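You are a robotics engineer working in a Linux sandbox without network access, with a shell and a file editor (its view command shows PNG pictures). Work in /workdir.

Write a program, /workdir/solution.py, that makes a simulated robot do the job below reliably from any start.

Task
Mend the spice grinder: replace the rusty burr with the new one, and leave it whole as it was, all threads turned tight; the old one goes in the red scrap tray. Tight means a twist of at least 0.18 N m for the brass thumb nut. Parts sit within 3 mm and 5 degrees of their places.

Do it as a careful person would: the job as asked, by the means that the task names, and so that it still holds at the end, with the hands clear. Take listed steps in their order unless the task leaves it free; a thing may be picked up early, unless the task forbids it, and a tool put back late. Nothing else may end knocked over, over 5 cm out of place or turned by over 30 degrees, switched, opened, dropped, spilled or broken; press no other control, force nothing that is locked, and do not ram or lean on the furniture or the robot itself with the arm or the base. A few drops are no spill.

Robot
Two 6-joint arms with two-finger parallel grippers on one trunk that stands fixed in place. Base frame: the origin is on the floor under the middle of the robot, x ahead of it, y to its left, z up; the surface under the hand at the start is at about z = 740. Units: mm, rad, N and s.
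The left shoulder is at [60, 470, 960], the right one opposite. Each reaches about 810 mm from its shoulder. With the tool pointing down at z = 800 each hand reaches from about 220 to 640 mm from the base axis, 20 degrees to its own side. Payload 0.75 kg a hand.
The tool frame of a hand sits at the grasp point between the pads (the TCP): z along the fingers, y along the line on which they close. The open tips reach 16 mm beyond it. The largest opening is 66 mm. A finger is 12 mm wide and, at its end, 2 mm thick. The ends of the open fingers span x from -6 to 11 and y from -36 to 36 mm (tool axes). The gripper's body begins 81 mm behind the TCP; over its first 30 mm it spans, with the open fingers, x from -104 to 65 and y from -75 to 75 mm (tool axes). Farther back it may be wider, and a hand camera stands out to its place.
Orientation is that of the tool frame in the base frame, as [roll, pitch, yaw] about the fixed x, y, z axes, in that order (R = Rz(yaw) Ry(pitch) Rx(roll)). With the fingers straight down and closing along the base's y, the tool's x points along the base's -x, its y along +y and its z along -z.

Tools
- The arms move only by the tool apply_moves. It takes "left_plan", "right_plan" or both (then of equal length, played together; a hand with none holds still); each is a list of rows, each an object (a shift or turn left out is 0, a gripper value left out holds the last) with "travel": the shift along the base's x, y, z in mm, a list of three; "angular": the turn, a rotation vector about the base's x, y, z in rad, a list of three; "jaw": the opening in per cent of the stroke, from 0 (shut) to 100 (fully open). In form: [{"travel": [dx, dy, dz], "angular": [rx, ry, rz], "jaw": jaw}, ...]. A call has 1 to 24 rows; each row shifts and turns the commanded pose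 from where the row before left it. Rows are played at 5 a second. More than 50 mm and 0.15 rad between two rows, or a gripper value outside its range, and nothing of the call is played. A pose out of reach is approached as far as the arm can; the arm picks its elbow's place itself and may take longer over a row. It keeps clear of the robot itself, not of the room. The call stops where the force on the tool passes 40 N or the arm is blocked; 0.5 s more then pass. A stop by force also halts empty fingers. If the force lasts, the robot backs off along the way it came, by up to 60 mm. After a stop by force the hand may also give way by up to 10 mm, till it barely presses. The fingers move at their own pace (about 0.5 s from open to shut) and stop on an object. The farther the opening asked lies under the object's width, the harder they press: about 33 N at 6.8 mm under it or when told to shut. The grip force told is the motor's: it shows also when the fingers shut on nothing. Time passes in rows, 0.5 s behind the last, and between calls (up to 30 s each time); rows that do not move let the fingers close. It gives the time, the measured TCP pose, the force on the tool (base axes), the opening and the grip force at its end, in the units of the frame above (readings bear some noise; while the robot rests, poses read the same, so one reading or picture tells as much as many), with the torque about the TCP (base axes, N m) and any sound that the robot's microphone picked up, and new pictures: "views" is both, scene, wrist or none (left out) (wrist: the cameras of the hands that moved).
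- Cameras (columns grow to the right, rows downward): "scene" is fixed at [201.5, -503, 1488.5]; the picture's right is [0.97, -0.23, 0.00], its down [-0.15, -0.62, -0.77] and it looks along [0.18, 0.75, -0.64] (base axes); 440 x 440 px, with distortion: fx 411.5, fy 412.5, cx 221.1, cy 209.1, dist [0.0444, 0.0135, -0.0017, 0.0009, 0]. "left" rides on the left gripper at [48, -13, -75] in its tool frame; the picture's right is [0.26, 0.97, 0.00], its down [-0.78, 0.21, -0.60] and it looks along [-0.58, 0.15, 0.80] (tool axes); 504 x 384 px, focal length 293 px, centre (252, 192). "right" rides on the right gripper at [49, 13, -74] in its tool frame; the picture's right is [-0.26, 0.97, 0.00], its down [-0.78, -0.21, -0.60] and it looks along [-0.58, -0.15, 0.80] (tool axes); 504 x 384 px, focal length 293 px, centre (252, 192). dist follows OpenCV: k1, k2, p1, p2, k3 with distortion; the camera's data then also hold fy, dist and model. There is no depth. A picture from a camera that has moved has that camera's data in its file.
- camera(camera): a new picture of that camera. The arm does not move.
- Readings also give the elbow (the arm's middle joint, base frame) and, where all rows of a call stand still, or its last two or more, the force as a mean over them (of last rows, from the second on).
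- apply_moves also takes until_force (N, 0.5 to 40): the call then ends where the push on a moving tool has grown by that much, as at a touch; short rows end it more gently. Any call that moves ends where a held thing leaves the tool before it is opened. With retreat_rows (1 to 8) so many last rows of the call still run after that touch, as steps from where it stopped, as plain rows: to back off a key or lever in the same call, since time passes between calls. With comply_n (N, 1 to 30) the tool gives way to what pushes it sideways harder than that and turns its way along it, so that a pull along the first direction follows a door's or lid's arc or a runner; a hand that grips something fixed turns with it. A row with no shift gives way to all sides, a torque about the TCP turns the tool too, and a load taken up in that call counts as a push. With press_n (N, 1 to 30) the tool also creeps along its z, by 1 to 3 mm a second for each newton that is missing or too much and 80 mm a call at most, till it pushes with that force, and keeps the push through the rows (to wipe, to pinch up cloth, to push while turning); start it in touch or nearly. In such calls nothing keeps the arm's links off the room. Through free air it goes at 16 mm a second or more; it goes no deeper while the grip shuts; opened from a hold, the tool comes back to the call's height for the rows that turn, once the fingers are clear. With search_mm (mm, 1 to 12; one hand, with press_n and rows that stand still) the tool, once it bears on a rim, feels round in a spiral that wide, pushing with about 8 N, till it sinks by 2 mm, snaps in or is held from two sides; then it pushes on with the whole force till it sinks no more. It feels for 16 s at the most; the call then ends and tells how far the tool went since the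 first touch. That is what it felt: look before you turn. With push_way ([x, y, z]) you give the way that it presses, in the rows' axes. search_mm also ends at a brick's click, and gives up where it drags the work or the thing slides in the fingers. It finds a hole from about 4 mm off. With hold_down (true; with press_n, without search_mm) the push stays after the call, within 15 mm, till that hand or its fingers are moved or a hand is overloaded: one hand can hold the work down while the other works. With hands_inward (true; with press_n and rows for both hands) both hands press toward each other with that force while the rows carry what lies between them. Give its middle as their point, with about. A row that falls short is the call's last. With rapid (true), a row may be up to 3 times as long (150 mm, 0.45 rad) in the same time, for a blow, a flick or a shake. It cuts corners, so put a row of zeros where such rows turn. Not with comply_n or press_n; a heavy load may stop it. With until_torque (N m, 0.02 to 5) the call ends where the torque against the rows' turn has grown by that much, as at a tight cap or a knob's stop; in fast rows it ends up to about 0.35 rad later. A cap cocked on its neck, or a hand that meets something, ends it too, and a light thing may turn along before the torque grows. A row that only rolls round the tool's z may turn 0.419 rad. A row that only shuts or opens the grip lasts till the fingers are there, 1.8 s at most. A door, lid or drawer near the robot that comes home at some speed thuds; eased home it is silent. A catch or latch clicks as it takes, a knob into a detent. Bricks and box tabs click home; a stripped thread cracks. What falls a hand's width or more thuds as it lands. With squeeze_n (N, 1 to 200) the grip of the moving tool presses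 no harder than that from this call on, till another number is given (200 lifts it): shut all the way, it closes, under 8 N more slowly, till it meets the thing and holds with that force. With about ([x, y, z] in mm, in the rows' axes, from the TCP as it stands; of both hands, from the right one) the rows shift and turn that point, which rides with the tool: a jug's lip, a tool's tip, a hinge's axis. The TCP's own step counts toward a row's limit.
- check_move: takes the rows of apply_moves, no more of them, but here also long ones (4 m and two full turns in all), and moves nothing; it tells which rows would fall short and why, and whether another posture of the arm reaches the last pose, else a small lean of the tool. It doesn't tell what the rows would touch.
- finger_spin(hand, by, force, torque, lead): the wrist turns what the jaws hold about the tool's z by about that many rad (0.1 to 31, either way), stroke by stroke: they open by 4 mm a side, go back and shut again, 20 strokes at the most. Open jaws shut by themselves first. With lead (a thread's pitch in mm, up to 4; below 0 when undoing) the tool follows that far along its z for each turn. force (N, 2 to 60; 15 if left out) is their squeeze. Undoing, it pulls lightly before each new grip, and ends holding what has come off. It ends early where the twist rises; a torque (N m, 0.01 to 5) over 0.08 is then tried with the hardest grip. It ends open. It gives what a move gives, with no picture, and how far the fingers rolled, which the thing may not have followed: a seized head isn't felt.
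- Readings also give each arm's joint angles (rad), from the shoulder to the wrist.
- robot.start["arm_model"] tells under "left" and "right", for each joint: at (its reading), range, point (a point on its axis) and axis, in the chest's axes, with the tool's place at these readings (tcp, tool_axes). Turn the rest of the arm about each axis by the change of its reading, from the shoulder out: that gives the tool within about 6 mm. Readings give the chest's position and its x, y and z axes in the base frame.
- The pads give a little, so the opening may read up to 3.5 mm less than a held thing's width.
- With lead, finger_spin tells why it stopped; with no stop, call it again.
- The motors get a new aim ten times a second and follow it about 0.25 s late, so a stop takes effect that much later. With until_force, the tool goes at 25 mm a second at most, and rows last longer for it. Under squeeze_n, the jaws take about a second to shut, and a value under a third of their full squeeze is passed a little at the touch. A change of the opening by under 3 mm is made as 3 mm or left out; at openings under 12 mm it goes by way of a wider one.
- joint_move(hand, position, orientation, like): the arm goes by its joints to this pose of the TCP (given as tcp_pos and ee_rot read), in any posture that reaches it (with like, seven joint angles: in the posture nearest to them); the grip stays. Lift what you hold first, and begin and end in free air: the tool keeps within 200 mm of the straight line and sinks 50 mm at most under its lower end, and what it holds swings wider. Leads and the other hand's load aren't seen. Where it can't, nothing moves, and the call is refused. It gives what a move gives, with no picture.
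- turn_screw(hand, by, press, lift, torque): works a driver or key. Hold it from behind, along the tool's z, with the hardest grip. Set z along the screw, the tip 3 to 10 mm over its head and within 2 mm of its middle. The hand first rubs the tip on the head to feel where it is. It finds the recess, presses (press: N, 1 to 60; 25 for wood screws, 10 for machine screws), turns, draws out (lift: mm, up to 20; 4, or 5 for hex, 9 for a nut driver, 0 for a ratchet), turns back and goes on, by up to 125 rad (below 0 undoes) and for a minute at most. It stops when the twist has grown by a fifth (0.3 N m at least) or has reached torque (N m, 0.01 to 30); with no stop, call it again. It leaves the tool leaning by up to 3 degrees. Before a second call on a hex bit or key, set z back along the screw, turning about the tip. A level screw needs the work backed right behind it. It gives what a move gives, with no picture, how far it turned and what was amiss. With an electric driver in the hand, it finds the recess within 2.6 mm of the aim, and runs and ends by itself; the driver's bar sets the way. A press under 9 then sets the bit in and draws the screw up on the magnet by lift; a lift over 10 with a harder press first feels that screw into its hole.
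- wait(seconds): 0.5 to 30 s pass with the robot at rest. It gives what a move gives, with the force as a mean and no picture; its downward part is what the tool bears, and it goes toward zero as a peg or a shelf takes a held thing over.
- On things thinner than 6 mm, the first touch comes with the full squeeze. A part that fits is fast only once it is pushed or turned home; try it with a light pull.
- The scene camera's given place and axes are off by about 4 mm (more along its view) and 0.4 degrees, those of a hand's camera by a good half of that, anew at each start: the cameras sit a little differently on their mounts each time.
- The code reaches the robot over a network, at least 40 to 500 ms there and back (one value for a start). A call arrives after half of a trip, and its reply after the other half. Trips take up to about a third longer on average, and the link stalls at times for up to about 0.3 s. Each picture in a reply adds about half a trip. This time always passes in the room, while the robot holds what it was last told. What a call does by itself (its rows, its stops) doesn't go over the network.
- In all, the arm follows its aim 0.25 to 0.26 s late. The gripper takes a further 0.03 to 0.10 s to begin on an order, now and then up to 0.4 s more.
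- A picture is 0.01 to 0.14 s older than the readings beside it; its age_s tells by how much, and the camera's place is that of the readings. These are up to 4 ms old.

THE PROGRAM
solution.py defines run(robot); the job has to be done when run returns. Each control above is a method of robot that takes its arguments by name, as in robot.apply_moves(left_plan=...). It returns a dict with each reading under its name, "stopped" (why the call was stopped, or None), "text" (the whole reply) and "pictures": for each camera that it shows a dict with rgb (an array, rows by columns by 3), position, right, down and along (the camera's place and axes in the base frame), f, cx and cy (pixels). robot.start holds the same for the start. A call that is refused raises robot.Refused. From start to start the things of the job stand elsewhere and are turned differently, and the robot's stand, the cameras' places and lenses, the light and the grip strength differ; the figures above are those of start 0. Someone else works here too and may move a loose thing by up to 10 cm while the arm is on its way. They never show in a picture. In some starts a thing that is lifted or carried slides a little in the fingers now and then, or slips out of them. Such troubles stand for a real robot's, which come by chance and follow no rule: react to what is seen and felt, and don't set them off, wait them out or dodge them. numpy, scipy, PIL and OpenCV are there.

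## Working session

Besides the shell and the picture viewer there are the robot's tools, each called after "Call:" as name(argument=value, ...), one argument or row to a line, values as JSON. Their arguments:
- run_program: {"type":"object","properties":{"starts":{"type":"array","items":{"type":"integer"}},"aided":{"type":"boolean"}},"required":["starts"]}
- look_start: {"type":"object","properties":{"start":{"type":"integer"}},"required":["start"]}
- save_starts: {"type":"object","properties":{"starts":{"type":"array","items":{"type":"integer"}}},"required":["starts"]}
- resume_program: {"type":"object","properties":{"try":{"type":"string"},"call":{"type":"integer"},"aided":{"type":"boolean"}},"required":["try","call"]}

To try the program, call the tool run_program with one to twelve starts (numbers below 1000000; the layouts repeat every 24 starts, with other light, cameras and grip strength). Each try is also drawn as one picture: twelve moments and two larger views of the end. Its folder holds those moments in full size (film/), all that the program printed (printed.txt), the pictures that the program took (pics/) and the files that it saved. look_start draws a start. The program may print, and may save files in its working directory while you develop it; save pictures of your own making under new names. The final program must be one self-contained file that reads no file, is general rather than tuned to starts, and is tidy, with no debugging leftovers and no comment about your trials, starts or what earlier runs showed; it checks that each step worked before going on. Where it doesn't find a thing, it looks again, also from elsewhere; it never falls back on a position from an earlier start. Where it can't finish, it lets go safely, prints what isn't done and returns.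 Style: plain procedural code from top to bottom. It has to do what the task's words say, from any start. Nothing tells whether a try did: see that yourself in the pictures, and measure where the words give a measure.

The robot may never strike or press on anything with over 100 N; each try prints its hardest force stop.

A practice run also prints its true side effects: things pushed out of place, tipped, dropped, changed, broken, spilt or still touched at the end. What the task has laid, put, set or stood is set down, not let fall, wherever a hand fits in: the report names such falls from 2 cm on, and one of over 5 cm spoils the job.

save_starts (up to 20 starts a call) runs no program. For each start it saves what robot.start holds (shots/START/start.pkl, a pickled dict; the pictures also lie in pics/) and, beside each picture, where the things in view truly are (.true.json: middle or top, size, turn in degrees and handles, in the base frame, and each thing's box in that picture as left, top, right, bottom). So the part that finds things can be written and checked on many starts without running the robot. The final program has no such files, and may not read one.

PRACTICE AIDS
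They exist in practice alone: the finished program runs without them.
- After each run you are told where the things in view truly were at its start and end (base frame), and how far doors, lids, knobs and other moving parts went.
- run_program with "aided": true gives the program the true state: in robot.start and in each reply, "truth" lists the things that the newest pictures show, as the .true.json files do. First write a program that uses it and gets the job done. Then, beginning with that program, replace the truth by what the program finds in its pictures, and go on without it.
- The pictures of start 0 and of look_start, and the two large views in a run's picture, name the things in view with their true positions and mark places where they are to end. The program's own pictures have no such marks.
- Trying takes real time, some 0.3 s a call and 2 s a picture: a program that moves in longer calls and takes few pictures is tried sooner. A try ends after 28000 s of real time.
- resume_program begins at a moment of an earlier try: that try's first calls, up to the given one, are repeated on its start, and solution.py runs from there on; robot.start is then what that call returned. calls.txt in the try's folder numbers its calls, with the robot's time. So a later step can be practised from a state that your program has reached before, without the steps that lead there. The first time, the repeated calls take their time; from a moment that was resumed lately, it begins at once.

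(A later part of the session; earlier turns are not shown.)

```bash
cd /workdir/src; wc -l *.py; cat a_geo.py b_parts.py
```

```text
   212 a_geo.py
    84 b_parts.py
   189 c_arm.py
   163 d_see.py
    89 e_plan.py
   271 f_find.py
   156 g_hand.py
   146 h_shaft.py
    73 i_job.py
  1383 lib.py
     3 x1.py
    23 x2.py
    24 x3.py
    27 x4.py
    99 z_dev.py
  2942 total
"""Mend the spice grinder: take it apart, swap the burr and build it up again.

Things are found by matching solid models of them to the hand cameras' pictures. The grinder
also serves as the gauge that tells how far each arm's joints lie from their readings.
Poses are 4 x 4 matrices in the base frame; units are mm, rad and N.
"""
from itertools import product
from types import SimpleNamespace

import cv2
import numpy as np
from scipy.ndimage import gaussian_filter1d
from scipy.spatial import ConvexHull
from scipy.spatial.transform import Rotation

TABLE = 740.0           # height of the table top
WRIST = 200.0           # the wrist's centre lies this far behind the TCP
REACH = 597.0           # and is kept within this distance of the shoulder
STROKE = 66.0           # widest opening of the fingers
PAD = (2.5, 0, 7.5)     # the point of the tool at which the pads best hold a part
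STUD_TOP = 196.0        # heights on the grinder: the end of the threaded stud,
SHOULDER = 182.0        # the end of the square shaft below it,
NUT_FREE = 190.3        # and where the nut's thread lets go
PITCH = 1.0             # of that thread
SWING = 5.2             # how far the wrist turns the nut in one stroke
TWIST = 0.32            # N m read on the nut when it is tight, the wrist's friction included
JOINTS = [0, 1, 3, 4, 5, 6]                                 # the readings that are real joints
FRICTION = np.array([6, 11, 10.5, 8, 1.5, 5.5]) * 1e-3      # how far each joint trails its aim
GRID = np.stack(np.meshgrid(np.arange(100, 860, 5.0), np.arange(-800, 800, 5.0), [TABLE],
                            indexing="ij"), -1)[:, :, 0]    # the spots of the table that are mapped


class Trouble(Exception):
    """A step did not work out; the text says what is amiss."""


# ---------------------------------------------------------------- poses and fitting

inv = np.linalg.inv
norm = np.linalg.norm


def frame(place=(0, 0, 0), turn=(0, 0, 0)):
    pose = np.eye(4)
    pose[:3, :3] = cv2.Rodrigues(np.array(turn, float))[0]
    pose[:3, 3] = place
    return pose


def upright(place, yaw):
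    return frame(place, (0, 0, yaw))


QUARTERS = [upright((0, 0, 0), quarter * np.pi / 2) for quarter in range(4)]


def pointing_down(place, yaw, pitch=0.0):
    """A tool pose whose fingers point down, swung by pitch toward the bearing yaw."""
    return upright(place, yaw) @ frame(turn=(0, np.pi - pitch, 0))


def raised(pose, height):
    return frame((0, 0, height)) @ pose


def turned_about(point, turn):
    return frame(point, turn) @ frame(-np.asarray(point))


def carry(pose, points):
    return np.asarray(points, float) @ pose[:3, :3].T + pose[:3, 3]


def gap(start, goal):
    """The shift and the turn, in base axes, that lead from one pose to another."""
    turn = Rotation.from_matrix(goal[:3, :3] @ start[:3, :3].T).as_rotvec()
    return np.r_[goal[:3, 3] - start[:3, 3], turn]


def shifted(pose, step):
    """The pose that such a shift and turn lead to."""
    return frame(step[:3]) @ turned_about(pose[:3, 3], step[3:]) @ pose


def yaw_of(pose):
    return np.arctan2(pose[1, 0], pose[0, 0])


def tilt_of(pose):
    return np.arccos(min(1.0, pose[2, 2]))


def angle_about(axis, start, goal):
    return np.arctan2(axis @ np.cross(start, goal), start @ goal - (start @ axis) * (goal @ axis))


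def refine(misses, values, spread, scale, weight):
    """Robust least squares; the values are expected within their spread of zero."""
    for _ in range(4):
        miss = misses(values)
        slope = np.array([misses(values + step) - miss for step in np.diag(spread * 1e-3)]) * 1e3
        weighted = slope * weight / (1 + (miss / scale) ** 2)
        values = values - spread * np.linalg.solve(weighted @ slope.T + np.eye(len(values)),
                                                   weighted @ miss + values / spread)
    return values


# ---------------------------------------------------------------- solid models

PALETTE = {
    "table": (185, 165, 90), "iron": (35, 35, 40), "brass": (170, 130, 30),
    "copper": (120, 45, 15), "rim": (190, 135, 85), "bowl": (60, 14, 6), "knob": (100, 55, 35),
    "steel": (165, 168, 175), "mirror": (160, 148, 95), "rust": (105, 48, 28),
    "red": (140, 20, 20), "black": (10, 10, 12),
}
COLOURS = np.array(list(PALETTE.values()), np.float32)


def lathe(paint, profile, at=(0, 0)):
    """A surface turned about an upright axis, from (radius, height) pairs."""
    return SimpleNamespace(paint=list(PALETTE).index(paint), faces=None,
                           profile=np.array(profile, float), centre=np.array([*at, 0.0]))


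def block(paint, corners):
    """A convex solid with eight corners, listed as by itertools.product."""
    corners = np.array(corners, float)
    faces = np.unique(ConvexHull(corners).equations.round(7), axis=0)
    return SimpleNamespace(paint=list(PALETTE).index(paint), faces=faces, corners=corners)


def box(paint, xs, ys, zs):
    return block(paint, list(product(xs, ys, zs)))


def pillar(paint, half, low, high):
    return box(paint, (-half, half), (-half, half), (low, high))


def first_hit(solid, origin, rays):
    """How far along each ray the solid is met; infinite where it is missed."""
    if solid.faces is not None:
        along = rays @ solid.faces[:, :3].T
        depth = -(solid.faces[:, :3] @ origin + solid.faces[:, 3]) / along
        enter = np.where(along < 0, depth, -np.inf).max(1)
        leave = np.where(along >= 0, depth, np.inf).min(1)
        return np.where((0 < enter) & (enter < leave), enter, np.inf)
    (x, y, z), (dx, dy, dz) = origin - solid.centre, rays.T
    best = np.full(len(rays), np.inf)
    for (r0, z0), (r1, z1) in zip(solid.profile, solid.profile[1:]):
        if z0 == z1:
            depth = (z0 - z) / dz
            radius = np.hypot(x + depth * dx, y + depth * dy)
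            hits = [(depth, (radius - r0) * (radius - r1) <= 0)]
        else:
            flare = (r1 - r0) / (z1 - z0)
            radius = r0 + flare * (z - z0)
            a = dx * dx + dy * dy - (flare * dz) ** 2
            b = x * dx + y * dy - radius * flare * dz
            root = np.sqrt(b * b - a * (x * x + y * y - radius * radius))
            hits = [(depth, (z + depth * dz - z0) * (z + depth * dz - z1) <= 0)
                    for depth in ((-b - root) / a, (-b + root) / a)]
        for depth, inside in hits:
            best = np.where(inside & (0 < depth) & (depth < best), depth, best)
    return best


def cast(eye, scene, rays):
    """Depth and paint met by rays from a camera; the scene is a list of (solids, pose)."""
    depth, paint = np.full(len(rays), np.inf), np.zeros(len(rays), int)
    for solids, pose in scene:
        local = inv(pose) @ eye
        turned = rays @ local[:3, :3].T
        for solid in solids:
            with np.errstate(all="ignore"):
                hit = first_hit(solid, local[:3, 3], turned)
            paint[hit < depth] = solid.paint
            depth = np.minimum(depth, hit)
    return depth, paint


def outline(eye, scene):
    """Points on all edges and silhouettes of a scene, each with a neighbour along its line."""
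    steps = (np.arange(32)[:, None] + 0.5) / 32
    angles = np.arange(96) * np.pi / 48
    pairs = []
    for solids, pose in scene:
        for solid in solids:
            if solid.faces is not None:
                lines = [solid.corners[[a, a + b]] for a in range(8) for b in (1, 2, 4)
                         if not a & b]
            else:
                lines = []
                x, y, z = carry(inv(pose), eye[:3, 3]) - solid.centre
                for (r0, z0), (r1, z1) in zip(solid.profile, solid.profile[1:]):
                    if z0 != z1:
                        ratio = (r0 + (r1 - r0) / (z1 - z0) * (z - z0)) / max(np.hypot(x, y), 1e-6)
                        sides = np.arctan2(y, x) + np.arccos(np.clip(ratio, -1, 1)) * np.r_[-1, 1]
                        lines += list(np.stack([ring(r0, z0, sides), ring(r1, z1, sides)], 1)
                                      + solid.centre)
                pairs += [carry(pose, solid.centre + [ring(r, h, angles), ring(r, h, angles + 0.01)])
                          for r, h in solid.profile if r > 0]
            pairs += [carry(pose, [a + steps * (b - a), a + (steps + 0.01) * (b - a)])
                      for a, b in lines]
    return np.concatenate(pairs, 1)


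def ring(radius, height, angles):
    return np.column_stack([radius * np.cos(angles), radius * np.sin(angles),
                            np.full(len(angles), height)])


# ---------------------------------------------------------------- the things of the job

def thing(name, solids, low, high, **more):
    """A thing whose origin is the middle of its foot; low and high bound it."""
    return SimpleNamespace(name=name, solids=solids, low=np.array(low, float),
                           high=np.array(high, float), pose=None, place="table", **more)


def burr(name, body, top, tint):
    solids = [lathe(body, [(17, 0), (17, 3), (10.5, 18), (9, 18), (9, 36)]),
              lathe(top, [(9, 36), (0, 36)]), pillar("black", 4.5, 35, 36.05)]
    return thing(name, solids, (-18, -18, 0), (18, 18, 36), tint=tint, seat=100, folds=4,
                 pad=PAD, grip_height=28, grip_width=18, grip_yaws=range(0, 360, 15), bore=0)


def make_things():
    """Each part has its seat's height on the shaft, its symmetry and its place to be gripped."""
    screws = [lathe("brass", [(3.1, 100), (3.1, 100.8), (0, 102)], at)
              for at in product((-50.3, 50.3), repeat=2)]
    base = thing("grinder", screws + [
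        pillar("iron", 70, 0, 14), pillar("iron", 57, 14, 91), pillar("iron", 61.5, 91, 100),
        lathe("iron", [(29.5, 100), (29.5, 110)]),
        lathe("steel", [(29.5, 110), (28, 111.3), (22.8, 111.3), (22.8, 108)]),
        pillar("iron", 4, 100, SHOULDER - 0.5), pillar("steel", 4, SHOULDER - 0.5, SHOULDER),
        lathe("steel", [(3, SHOULDER), (3, STUD_TOP), (0, STUD_TOP)]),
    ], (-70, -70, 0), (70, 70, 100), tint="copper", folds=1)
    hopper = thing("hopper", [
        lathe("iron", [(34, 0), (34, 12), (31, 12)]),
        lathe("copper", [(33, 12), (43.4, 32), (52.9, 51), (52.9, 67.3)]),
        lathe("rim", [(52.9, 67.3), (50.1, 67.3)]),
        lathe("bowl", [(50.1, 67.3), (50.1, 51), (40.6, 32), (30, 12), (30, 0)]),
        box("iron", (-5.8, 5.8), (-49, 49), (65, 67.5)),
        lathe("iron", [(11, 57), (11, 72), (0, 72)]),
    ], (-53, -53, 0), (53, 53, 72), tint="copper", seat=100, folds=2,
        pad=PAD, grip_height=66, grip_width=20, grip_yaws=(90, 270), bore=57)
    crank = thing("crank", [
        lathe("iron", [(11.4, 0), (11.4, 12), (0, 12)]),
        box("iron", (0, 85), (-5.7, 5.7), (6.5, 10)),
        lathe("iron", [(9, 6.5), (9, 14), (0, 14)], (85, 0)),
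        lathe("knob", [(6, 14), (9, 22), (12.5, 29), (13, 33), (11, 38), (6, 41.3), (0, 42)],
              (85, 0)),
    ], (-12, -13, 0), (98, 13, 42), tint="iron", seat=172, folds=1,
        pad=PAD, grip_height=10.5, grip_width=22, grip_yaws=(0, 180), bore=0)
    nut = thing("thumb nut", [
        lathe("knob", [(13.4, 0), (13.4, 14)]),
        lathe("brass", [(13.4, 14), (11, 15.5), (9, 18.5), (5, 20.5), (0, 21)]),
    ], (-14, -14, 0), (14, 14, 21), tint="brass", seat=184, folds=24,
        pad=(0, 0, 7.5), grip_height=11, grip_width=26, grip_yaws=range(0, 360, 30), bore=0)
    tray = thing("scrap tray", [box("red", (-64, 64), (-49, 49), (0, 30))],
                 (-65, -50, 0), (65, 50, 30), tint="red", folds=2)
    old = burr("rusty burr", "rust", "rust", "copper")
    new = burr("new burr", "mirror", "steel", "steel")
    for part in (old, hopper, crank, nut):
        part.place = "grinder"
    return SimpleNamespace(base=base, hopper=hopper, crank=crank, nut=nut, tray=tray,
                           old=old, new=new, things=[base, old, new, hopper, crank, nut, tray],
                           main=None, bare=np.zeros(GRID.shape[:2], np.uint8),
                           room=np.full(GRID.shape[:2], 200.0))


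def grinder(job):
    """The base and the parts that are on it."""
    return [job.base] + [part for part in job.things if part.place == "grinder"]


def scene_of(things):
    return [(item.solids, item.pose) for item in things if item.pose is not None]


def moved(scene, motion):
    return [(solids, motion @ pose) for solids, pose in scene]


def finger_corners(width, side, sections):
    """Corners of a finger between cross-sections (z, x range, y range outside the pad)."""
    return [(x, side * (width / 2 + y), z) for z, xs, ys in sections for y in ys for x in xs]


FINGER_TIP = (16.4, (-1.5, 8.4), (0.1, 1.8))
FINGER = (FINGER_TIP, (-45, (-22.8, 21), (5.8, 27.9)))
FINGER_COVERS = ((FINGER_TIP, (-62, (-28.7, 24.5), (7, 35))),
                 ((-24, (0, 24), (0, 32)), (-40, (0, 30), (0, 36)), (-58, (-20, 30), (4, 36))))
```

```bash
cd /workdir/src; cat c_arm.py d_see.py e_plan.py
```

```text
# ---------------------------------------------------------------- the arms

def make_arm(robot, name):
    start, model = robot.start, robot.start["arm_model"][name]
    chest, end = np.eye(4), np.eye(4)
    chest[:3, :3], chest[:3, 3] = np.transpose(start["chest axes"]), start["chest position"]
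    end[:3, :3] = Rotation.from_matrix(np.transpose(model["tool_axes"])).as_matrix()
    end[:3, 3] = model["tcp"]
    axes = np.array(model["axis"])[JOINTS] @ chest[:3, :3].T
    arm = SimpleNamespace(
        robot=robot, name=name, side=1 if name == "left" else -1,
        at=np.array(model["at"])[JOINTS], limits=np.array(model["range"])[JOINTS],
        axes=axes / norm(axes, axis=1)[:, None], end=chest @ end,
        points=carry(chest, np.array(model["point"])[JOINTS]),
        offsets=np.zeros(6), mount=np.zeros(6), slack=np.zeros(6), held=None, grip=None)
    take_readings(arm, start)
    picture, camera = start["pictures"][name], np.eye(4)
    camera[:3, :3] = Rotation.from_matrix(
        np.column_stack([picture["right"], picture["down"], picture["along"]])).as_matrix()
    camera[:3, 3] = picture["position"]
    arm.camera = inv(arm.read) @ camera
    reset_aim(arm)
    return arm


def reset_aim(arm):
    """Command the pose that is read, so that the commanded pose is known from here on."""
    arm.aim, arm.slack = arm.read, np.zeros(6)
    take_readings(arm, arm.robot.joint_move(
        hand=arm.name, position=arm.aim[:3, 3].tolist(), like=arm.posture,
        orientation=Rotation.from_matrix(arm.aim[:3, :3]).as_euler("xyz").tolist()))


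def take_readings(arm, reply):
    key = arm.name + "_"
    turn = Rotation.from_euler("xyz", reply[key + "ee_rot"]).as_rotvec()
    arm.read = frame(reply[key + "tcp_pos"], turn)
    arm.posture = list(reply[key + "joint angles"])
    arm.angles = np.array(arm.posture)[JOINTS]
    arm.force, arm.moment = np.array(reply[key + "wrist_force"]), np.array(reply[key + "moment"])
    arm.width, arm.stopped = reply[key + "width"], reply.get("stopped")
    if arm.held:
        arm.held.pose = tool(arm) @ arm.grip


def forward(arm, angles, joints=6):
    """The tool's pose at these joint angles."""
    pose = np.eye(4)
    for j in range(joints):
        pose = pose @ turned_about(arm.points[j], arm.axes[j] * (angles[j] - arm.at[j]))
    return pose @ arm.end


def tool(arm, moment=None):
    """Where the tool truly is, or was in a picture: the readings with the joints' offsets."""
    moment = moment or arm
    return forward(arm, moment.angles + arm.offsets) @ inv(forward(arm, moment.angles)) @ moment.read


def stretch(arm, pose):
    return norm(carry(pose, (0, 0, -WRIST)) - arm.points[1])


def solve(arm, pose):
    """Joint angles for a tool pose, with the elbow up and the wrist bent down."""
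    shoulder, elbow = arm.points[1], arm.points[2]
    upper, fore = elbow - shoulder, carry(arm.end, (0, 0, -WRIST)) - elbow
    bend = (stretch(arm, pose) ** 2 - upper @ upper - fore @ fore) / (2 * norm(upper) * norm(fore))
    bent = angle_about(arm.axes[2], upper, fore)
    angles = arm.at.copy()
    angles[2] += np.sign(bent) * np.arccos(np.clip(bend, -1, 1)) - bent
    for j, column in ((0, None), (1, None), (3, 2), (4, 2), (5, 0)):
        now = forward(arm, angles)
        axis = (forward(arm, angles, j) @ inv(arm.end))[:3, :3] @ arm.axes[j]
        start, goal = (carry(p, (0, 0, -WRIST)) - shoulder if column is None else p[:3, column]
                       for p in (now, pose))
        angles[j] += angle_about(axis, start, goal)
    return (angles + np.pi) % (2 * np.pi) - np.pi


def reachable(arm, pose):
    if not 230 < stretch(arm, pose) <= REACH:
        return False
    angles = solve(arm, pose) - arm.offsets
    inside = (arm.limits[:, 0] + 0.12 < angles) & (angles < arm.limits[:, 1] - 0.12)
    return inside.all() and abs(angles[3]) < 1.2 and angles[4] > 0.3


def bearing(arm, point):
    return np.arctan2(point[1] - arm.points[1][1], point[0] - arm.points[1][0])


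def within_reach(arm, pose):
    """The pose, leaned toward the shoulder about the held part's foot as far as reach demands."""
    pivot = (pose @ arm.grip if arm.held else pose)[:3, 3]
    way = bearing(arm, pivot)
    lean = turned_about(pivot, 0.005 * np.array([np.sin(way), -np.cos(way), 0]))
    for _ in range(120):
        if stretch(arm, pose) <= REACH + 2:
            break
        pose = lean @ pose
    return pose


def lag_of(arm):
    """How far gravity and friction keep each joint from its aim."""
    return solve(arm, arm.aim) - solve(arm, arm.read)


def play(arm, aims, jaw=None, **options):
    """Lead the commanded pose through the aims, a row each, and note where it is left."""
    for first in range(0, len(aims), 24):
        path, lag = [arm.aim] + aims[first:first + 24], lag_of(arm)
        rows = [{"travel": step[:3].round(4).tolist(), "angular": step[3:].round(6).tolist(),
                 **({} if jaw is None else {"jaw": jaw})} for step in map(gap, path, path[1:])]
        take_readings(arm, arm.robot.apply_moves(**{arm.name + "_plan": rows}, **options))
        arm.aim = path[-1]
        if arm.stopped or "press_n" in options:
            arm.aim, arm.slack = forward(arm, solve(arm, arm.read) + lag), np.zeros(6)
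        if arm.held and (arm.width < arm.held.grip_width - 8
                         or "left the tool" in (arm.stopped or "")):
            part, arm.held, part.place = arm.held, None, "lost"
            raise Trouble(f"the {part.name} slipped out of the fingers")
        if arm.stopped:
            break


def set_jaw(arm, width, rise=0.0):
    play(arm, [arm.aim, raised(arm.aim, rise)], min(100.0, 100 * width / STROKE))


def course(arm, start, goal, step):
    """Joint angles along a straight line, the tool turning the way its joints allow."""
    first, last = solve(arm, start), solve(arm, goal)
    turn = max(abs(last - first).max(), norm(gap(start, goal)[3:]))
    count = int(max(2, np.ceil(norm(goal[:3, 3] - start[:3, 3]) / step), np.ceil(turn / 0.1)))
    angles = []
    for share in np.arange(1, count + 1) / count:
        pose = forward(arm, first + share * (last - first))
        pose[:3, 3] = start[:3, 3] + share * (goal[:3, 3] - start[:3, 3])
        angles.append(solve(arm, within_reach(arm, pose)))
    return angles


def move(arm, *goals, step=40, **options):
    """Go through poses, aiming each joint ahead by part of what friction holds it back."""
    start, sag, aims = tool(arm), lag_of(arm) - arm.slack, [arm.aim]
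    before = solve(arm, start)
    for goal in goals:
        goal = within_reach(arm, goal)
        for angles in course(arm, start, goal, step):
            ahead = 0.7 * FRICTION * np.sign(angles - before)
            arm.slack = arm.slack + 0.4 * (abs(angles - before) > 1e-3) * (ahead - arm.slack)
            aims += between(aims[-1], forward(arm, angles - arm.offsets + sag + arm.slack))
            before = angles
        start = goal
    play(arm, aims[1:], **options)


def between(start, goal, least=1):
    """Poses from one to another, no farther apart than a row may go."""
    step = gap(start, goal)
    count = max(least, int(max(norm(step[:3]) / 49, norm(step[3:]) / 0.145)) + 1)
    return [shifted(start, step * row / count) for row in range(1, count + 1)]


def nudge(arm, step, **options):
    """A small shift and turn, with part of the friction taken up in joints that reverse."""
    now, lag, slack = tool(arm), lag_of(arm), arm.slack
    wanted = solve(arm, shifted(now, step)) - solve(arm, now)
    turning = abs(wanted) > np.array([1, 1, 1, 2, 1, 3]) * 0.7e-3
    ahead = wanted + 0.3 * turning * (FRICTION * np.sign(wanted) - slack)
    play(arm, between(arm.aim, forward(arm, solve(arm, arm.aim) + ahead), 3), **options)
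    arm.slack = np.clip(slack + lag_of(arm) - lag, -FRICTION, FRICTION)


def settle(arm, goal, tolerance=0.8, tries=5):
    """Bring the tool onto a pose in free air, minding its height less than the rest."""
    goal = within_reach(arm, goal)
    for _ in range(tries):
        error = gap(tool(arm), goal)
        if norm(error * (1, 1, 0.4, 50, 50, 25)) < tolerance:
            break
        if norm(error[:3]) > 6 or norm(error[3:]) > 0.05:
            move(arm, goal, step=10)
        else:
            nudge(arm, 0.7 * error)


# ---------------------------------------------------------------- pictures

def look(arm):
    picture = arm.robot.camera(camera=arm.name)["pictures"][arm.name]
    return view_of(arm, picture)


def view_of(arm, picture):
    view = SimpleNamespace(arm=arm, angles=arm.angles, read=arm.read, width=arm.width,
                           rgb=np.array(picture["rgb"], np.float32)[..., :3], focal=picture["f"],
                           centre=np.array([picture["cx"], picture["cy"]]) - 0.5)
    view.size = np.array(view.rgb.shape[1::-1])
    place_camera(view)
    return view


def camera_on(arm):
    return frame(arm.mount[:3], arm.mount[3:]) @ arm.camera


def place_camera(view):
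    """Set the camera's pose, and mask what the fingers hide, by the arm's present calibration."""
    view.eye = camera_on(view.arm)
    covered = np.zeros(view.rgb.shape[:2], np.uint8)
    for side, sections in product((-1, 1), FINGER_COVERS):
        corners = pixels(view, finger_corners(view.width, side, sections))
        cv2.fillConvexPoly(covered, cv2.convexHull(corners.round().astype(np.int32)), 1)
    view.mask = cv2.dilate(covered, np.ones((9, 9))) > 0
    view.eye = tool(view.arm, view) @ view.eye


def pixels(view, points):
    local = carry(inv(view.eye), points)
    return view.focal * local[..., :2] / np.maximum(local[..., 2:], 1e-3) + view.centre


def rays(view, spots):
    flat = (np.asarray(spots, float) - view.centre) / view.focal
    return np.concatenate([flat, np.ones(flat.shape[:-1] + (1,))], -1)


def on_level(view, spot, height):
    """The point at a given height that a pixel shows."""
    way = view.eye[:3, :3] @ rays(view, spot)
    return view.eye[:3, 3] + way * (height - view.eye[2, 3]) / min(way[2], -0.05)


def in_sight(view, spots):
    """Which pixels lie in the picture and are not hidden by the fingers."""
    inside = ((spots > 4) & (spots < view.size - 5)).all(-1)
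    column, row = np.where(inside[..., None], spots, 0).round().astype(int).T
    return inside & ~view.mask[row, column].T


def find_edges(view, scene, others, reach):
    """Look across each visible edge of a scene's model for the step in colour it should make."""
    points, beside = outline(view.eye, scene)
    spots = pixels(view, points)
    along = pixels(view, beside) - spots
    along /= norm(along, axis=1)[:, None] + 1e-12
    across = along[:, ::-1] * (-1, 1)
    depth = carry(inv(view.eye), points)[:, 2]
    keep = np.flatnonzero(in_sight(view, spots))

    offsets = np.array([-2, -0.25, 0.25, 2])[:, None, None]
    probes = rays(view, spots[keep] + offsets * across[keep]).reshape(-1, 3)
    met, paint = (a.reshape(4, -1) for a in cast(view.eye, scene + others, probes))
    step = COLOURS[paint[2]] - COLOURS[paint[1]]
    plain = np.flatnonzero((norm(step, axis=1) > 40) & (abs(met[1:3].min(0) - depth[keep]) < 7)
                           & (paint[0] == paint[1]) & (paint[2] == paint[3]))
    plain = plain[np.unique(spots[keep[plain]] // 3, axis=0, return_index=True)[1]]
    if len(plain) < 8:
        return None
    keep, step = keep[plain], step[plain]
    points, spots, along, across = points[keep], spots[keep], along[keep], across[keep]

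    shifts = np.arange(-reach - 2, reach + 2.1, 0.5)
    profile = 0
    for aside in (-1, 0, 1):
        grid = (spots + aside * along)[:, None] + shifts[:, None] * across[:, None]
        colours = cv2.remap(view.rgb, grid.astype(np.float32), None, cv2.INTER_LINEAR,
                            borderMode=cv2.BORDER_REPLICATE)
        profile = profile + (colours * step[:, None]).sum(2) / (3 * norm(step, axis=1)[:, None])
    slope = 2 * gaussian_filter1d(profile, 1.4, axis=1, order=1, mode="nearest")
    before, middle, after, shifts = slope[:, :-2], slope[:, 1:-1], slope[:, 2:], shifts[1:-1]
    peaks = (middle >= before) & (middle > after) & (abs(shifts) <= reach)
    merit = np.where(peaks, middle * np.exp(-0.5 * (shifts / reach) ** 2), 0)
    best = np.arange(len(merit)), merit.argmax(1)
    curve = np.minimum(before - 2 * middle + after, -1e-6)
    shift = (shifts + 0.25 * (before - after) / curve)[best]
    shift += 0.3 * np.sign(step.sum(1))         # blur moves an edge toward its darker side
    found = (merit[best] > 0) & (middle[best] > np.maximum(3, 0.06 * norm(step, axis=1)))
    if found.sum() < 8:
        return None
    return SimpleNamespace(points=points[found], across=across[found], sought=len(found),
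                           spots=(spots + shift[:, None] * across)[found])


def misses(view, edges, motion):
    """By how many pixels the model's edges, moved so, miss those found in the picture."""
    return ((pixels(view, carry(motion, edges.points)) - edges.spots) * edges.across).sum(1)


def fit(view, scene, others, pivot, spread, reaches=(8, 5, 3, 2)):
    """The motion that lays a scene on the picture, and the share of its edges that then agree.

    The spread bounds the shift along, and the turn about, the axes of the pivot's frame.
    """
    def motion(values):
        return pivot @ frame(values[:3], values[3:]) @ inv(pivot)

    values = np.zeros(6)
    zoom = np.clip(0.6 * view.focal / carry(inv(view.eye), pivot[:3, 3])[2], 1, 2)
    for reach in zoom * np.array(reaches):
        edges = find_edges(view, moved(scene, motion(values)), others, reach)
        if not edges:
            return np.eye(4), 0.0
        edges.points = carry(inv(motion(values)), edges.points)
        values = refine(lambda v: misses(view, edges, motion(v)), values, np.array(spread, float),
                        reach / 4, 70 / len(edges.points))
    agreeing = abs(misses(view, edges, motion(values))) < 1.2 * zoom
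    return motion(values), agreeing.sum() / edges.sought


def match(view, scene, middle, span):
    """Slide a drawing of a scene over the picture by up to span pixels.

    Gives the level shift of its middle that fits best, and the correlation there.
    """
    spots = pixels(view, outline(view.eye, scene)[0])
    low = np.maximum(spots.min(0) - 10, -span)
    high = np.minimum(spots.max(0) + 10, view.size + span)
    if (high - low < 10).any():
        return np.eye(4), 0.0
    grain = int((high - low).max() // 80) + 1
    low, high, span = (low // grain).astype(int), (high // grain).astype(int), int(span / grain) + 1
    grid = np.stack(np.meshgrid(*map(np.arange, low, high)), -1)
    depth, paint = cast(view.eye, scene, rays(view, (grid.reshape(-1, 2) + 0.5) * grain - 0.5))
    drawing = cv2.GaussianBlur(COLOURS[paint].reshape(*grid.shape[:2], 3), (3, 3), 0)
    zone = np.isfinite(depth).reshape(grid.shape[:2]).astype(np.float32)
    zone = cv2.dilate(zone, np.ones((7, 7)))[..., None] * np.ones(3, np.float32)

    width, height = view.size // grain
    both = np.dstack([view.rgb, ~view.mask])[:height * grain, :width * grain].astype(np.float32)
    both = cv2.resize(both, (width, height), interpolation=cv2.INTER_AREA)
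    both = np.pad(both, ((3 * span,) * 2, (3 * span,) * 2, (0, 0)))
    both = both[low[1] + 2 * span:high[1] + 4 * span, low[0] + 2 * span:high[0] + 4 * span]
    seen = both[..., 3:] * np.ones(3, np.float32)
    picture, drawing = both[..., :3] - COLOURS[0] * 0.7, drawing - COLOURS[0] * 0.7

    def total(image, kernel):
        return cv2.matchTemplate(image * seen, kernel * zone, cv2.TM_CCORR).astype(float)

    count = total(1, 1) + 1
    ours, theirs = total(picture, 1), total(1, drawing)
    spreads = (total(picture ** 2, 1) - ours ** 2 / count) * (total(1, drawing ** 2) - theirs ** 2 / count)
    score = (total(picture, drawing) - ours * theirs / count) / np.sqrt(np.maximum(spreads, 1e6))
    score *= np.clip(count / count.max(), 0, 1) ** 0.3
    best = np.unravel_index(score.argmax(), score.shape)
    spot = pixels(view, middle) + grain * (np.array(best[::-1]) - span)
    return frame(on_level(view, spot, middle[2]) - middle), score[best]


# ---------------------------------------------------------------- keeping clear of things

def obstacles(job, but=()):
    """Boxes round the things that stand about, as (pose, low, high)."""
    boxes = [(item.pose, item.low, item.high) for item in job.things
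             if item.pose is not None and item.place not in ("hand", "lost")
             and item.name not in but]
    if job.base.pose is not None and "shaft" not in but:
        boxes.append((job.base.pose, (-6, -6, 100), (6, 6, STUD_TOP)))
    return boxes


def distance(points, boxes):
    """How far each point lies from the nearest box."""
    far = np.full(len(points), 1e3)
    for pose, low, high in boxes:
        local = carry(inv(pose), points)
        far = np.minimum(far, norm(local - np.clip(local, low, high), axis=1))
    return far


def room_at(job, points):
    """How far the points lie inside the part of the table that is known to be free."""
    index = np.round((points[:, :2] - GRID[0, 0, :2]) / 5).astype(int)
    return job.room[tuple(np.clip(index, 0, np.array(job.room.shape) - 1).T)]


def clearance(job, arm, pose, width, but=()):
    """The least gap round the fingers, the gripper and the forearm, taken as balls.

    Whatever stands beyond the free part of the table is taken to rise steeply from its edge.
    """
    balls = [(x, side * (width / 2 + y), z, radius) for x, y, z, radius
             in ((3, 1, 12, 5), (2, 4, -2, 9), (0, 9, -20, 14), (0, 17, -45, 20)) for side in (-1, 1)]
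    balls += [(x, y, -96, 17) for x in np.linspace(-89, 50, 7) for y in np.linspace(-60, 60, 6)]
    balls = np.array(balls + [(*arm.camera[:3, 3], 24), (0, 0, -140, 50), (0, 0, -WRIST, 50)])
    points = carry(pose, balls[:, :3])
    elbow = carry(forward(arm, solve(arm, pose), 2) @ inv(arm.end), arm.points[2])
    points = np.vstack([points, np.linspace(points[-1], elbow, 8)])
    height = points[:, 2] - TABLE
    beyond = np.where((points[:, 0] > 400) & (height < 300),
                      0.9 * room_at(job, points) + 0.45 * height, np.inf)
    height[:4] = np.inf             # the fingertips may go down to the table
    gaps = np.minimum.reduce([distance(points, obstacles(job, but)), height, beyond])
    return (gaps - np.r_[balls[:, 3], [35] * 8]).min()


def travel(job, arm, goal):
    """Go up no higher than need be, across, and down to the goal."""
    start, boxes = tool(arm), obstacles(job)
    for height in max(start[2, 3], goal[2, 3]) + np.arange(0, 400, 20):
        ends = [raised(pose, height - pose[2, 3]) for pose in (start, goal)]
        poses = [forward(arm, angles) for angles in course(arm, *ends, 25)][:-1]
        gaps = [clearance(job, arm, pose, arm.width) for pose in poses]
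        if arm.held:
            bulk = list(product(*np.linspace(arm.held.low, arm.held.high, 5).T))
            gaps += [distance(carry(pose @ arm.grip, bulk), boxes).min() - 5 for pose in poses]
        if min(gaps) > 12 or height > TABLE + 340:
            break
    stops = [end for end, pose in zip(ends, (start, goal)) if end[2, 3] > pose[2, 3] + 5]
    move(arm, *stops, goal)
    if arm.stopped:
        raise Trouble(f"the {arm.name} arm was stopped on its way")


def outlook(arm, swing=0.0, radius=300.0):
    """A high pose from which the hand's camera overlooks a sector of the table."""
    way = -arm.side * swing
    place = arm.points[1][:2] + radius * np.array([np.cos(way), np.sin(way)])
    return pointing_down((*place, TABLE + 480 - 0.3 * radius), way, -0.17 * (radius < 400))


def use(job, arm):
    """Clear the other arm out of the way of this one."""
    for other in job.arms:
        if other is not arm and norm(gap(tool(other), outlook(other))[:3]) > 40:
            travel(job, other, outlook(other))


def viewpoint(job, arm, point, near, swing=0.0, roll=0.0, pitch=0.0):
    """A pose from which the camera sees a point, as near and as steep as reach allows."""
    for away, more in product((near, near + 70, near + 140, near + 220), (0, 0.2, 0.4, 0.6, 0.8)):
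        pose = pointing_down(point, bearing(arm, point) + swing, max(pitch, more))
        pose = pose @ frame(turn=(0, 0, roll)) @ frame((0.17 * away, 0, -away))
        if reachable(arm, pose) and clearance(job, arm, pose, STROKE) > 30:
            return pose
    return None
```

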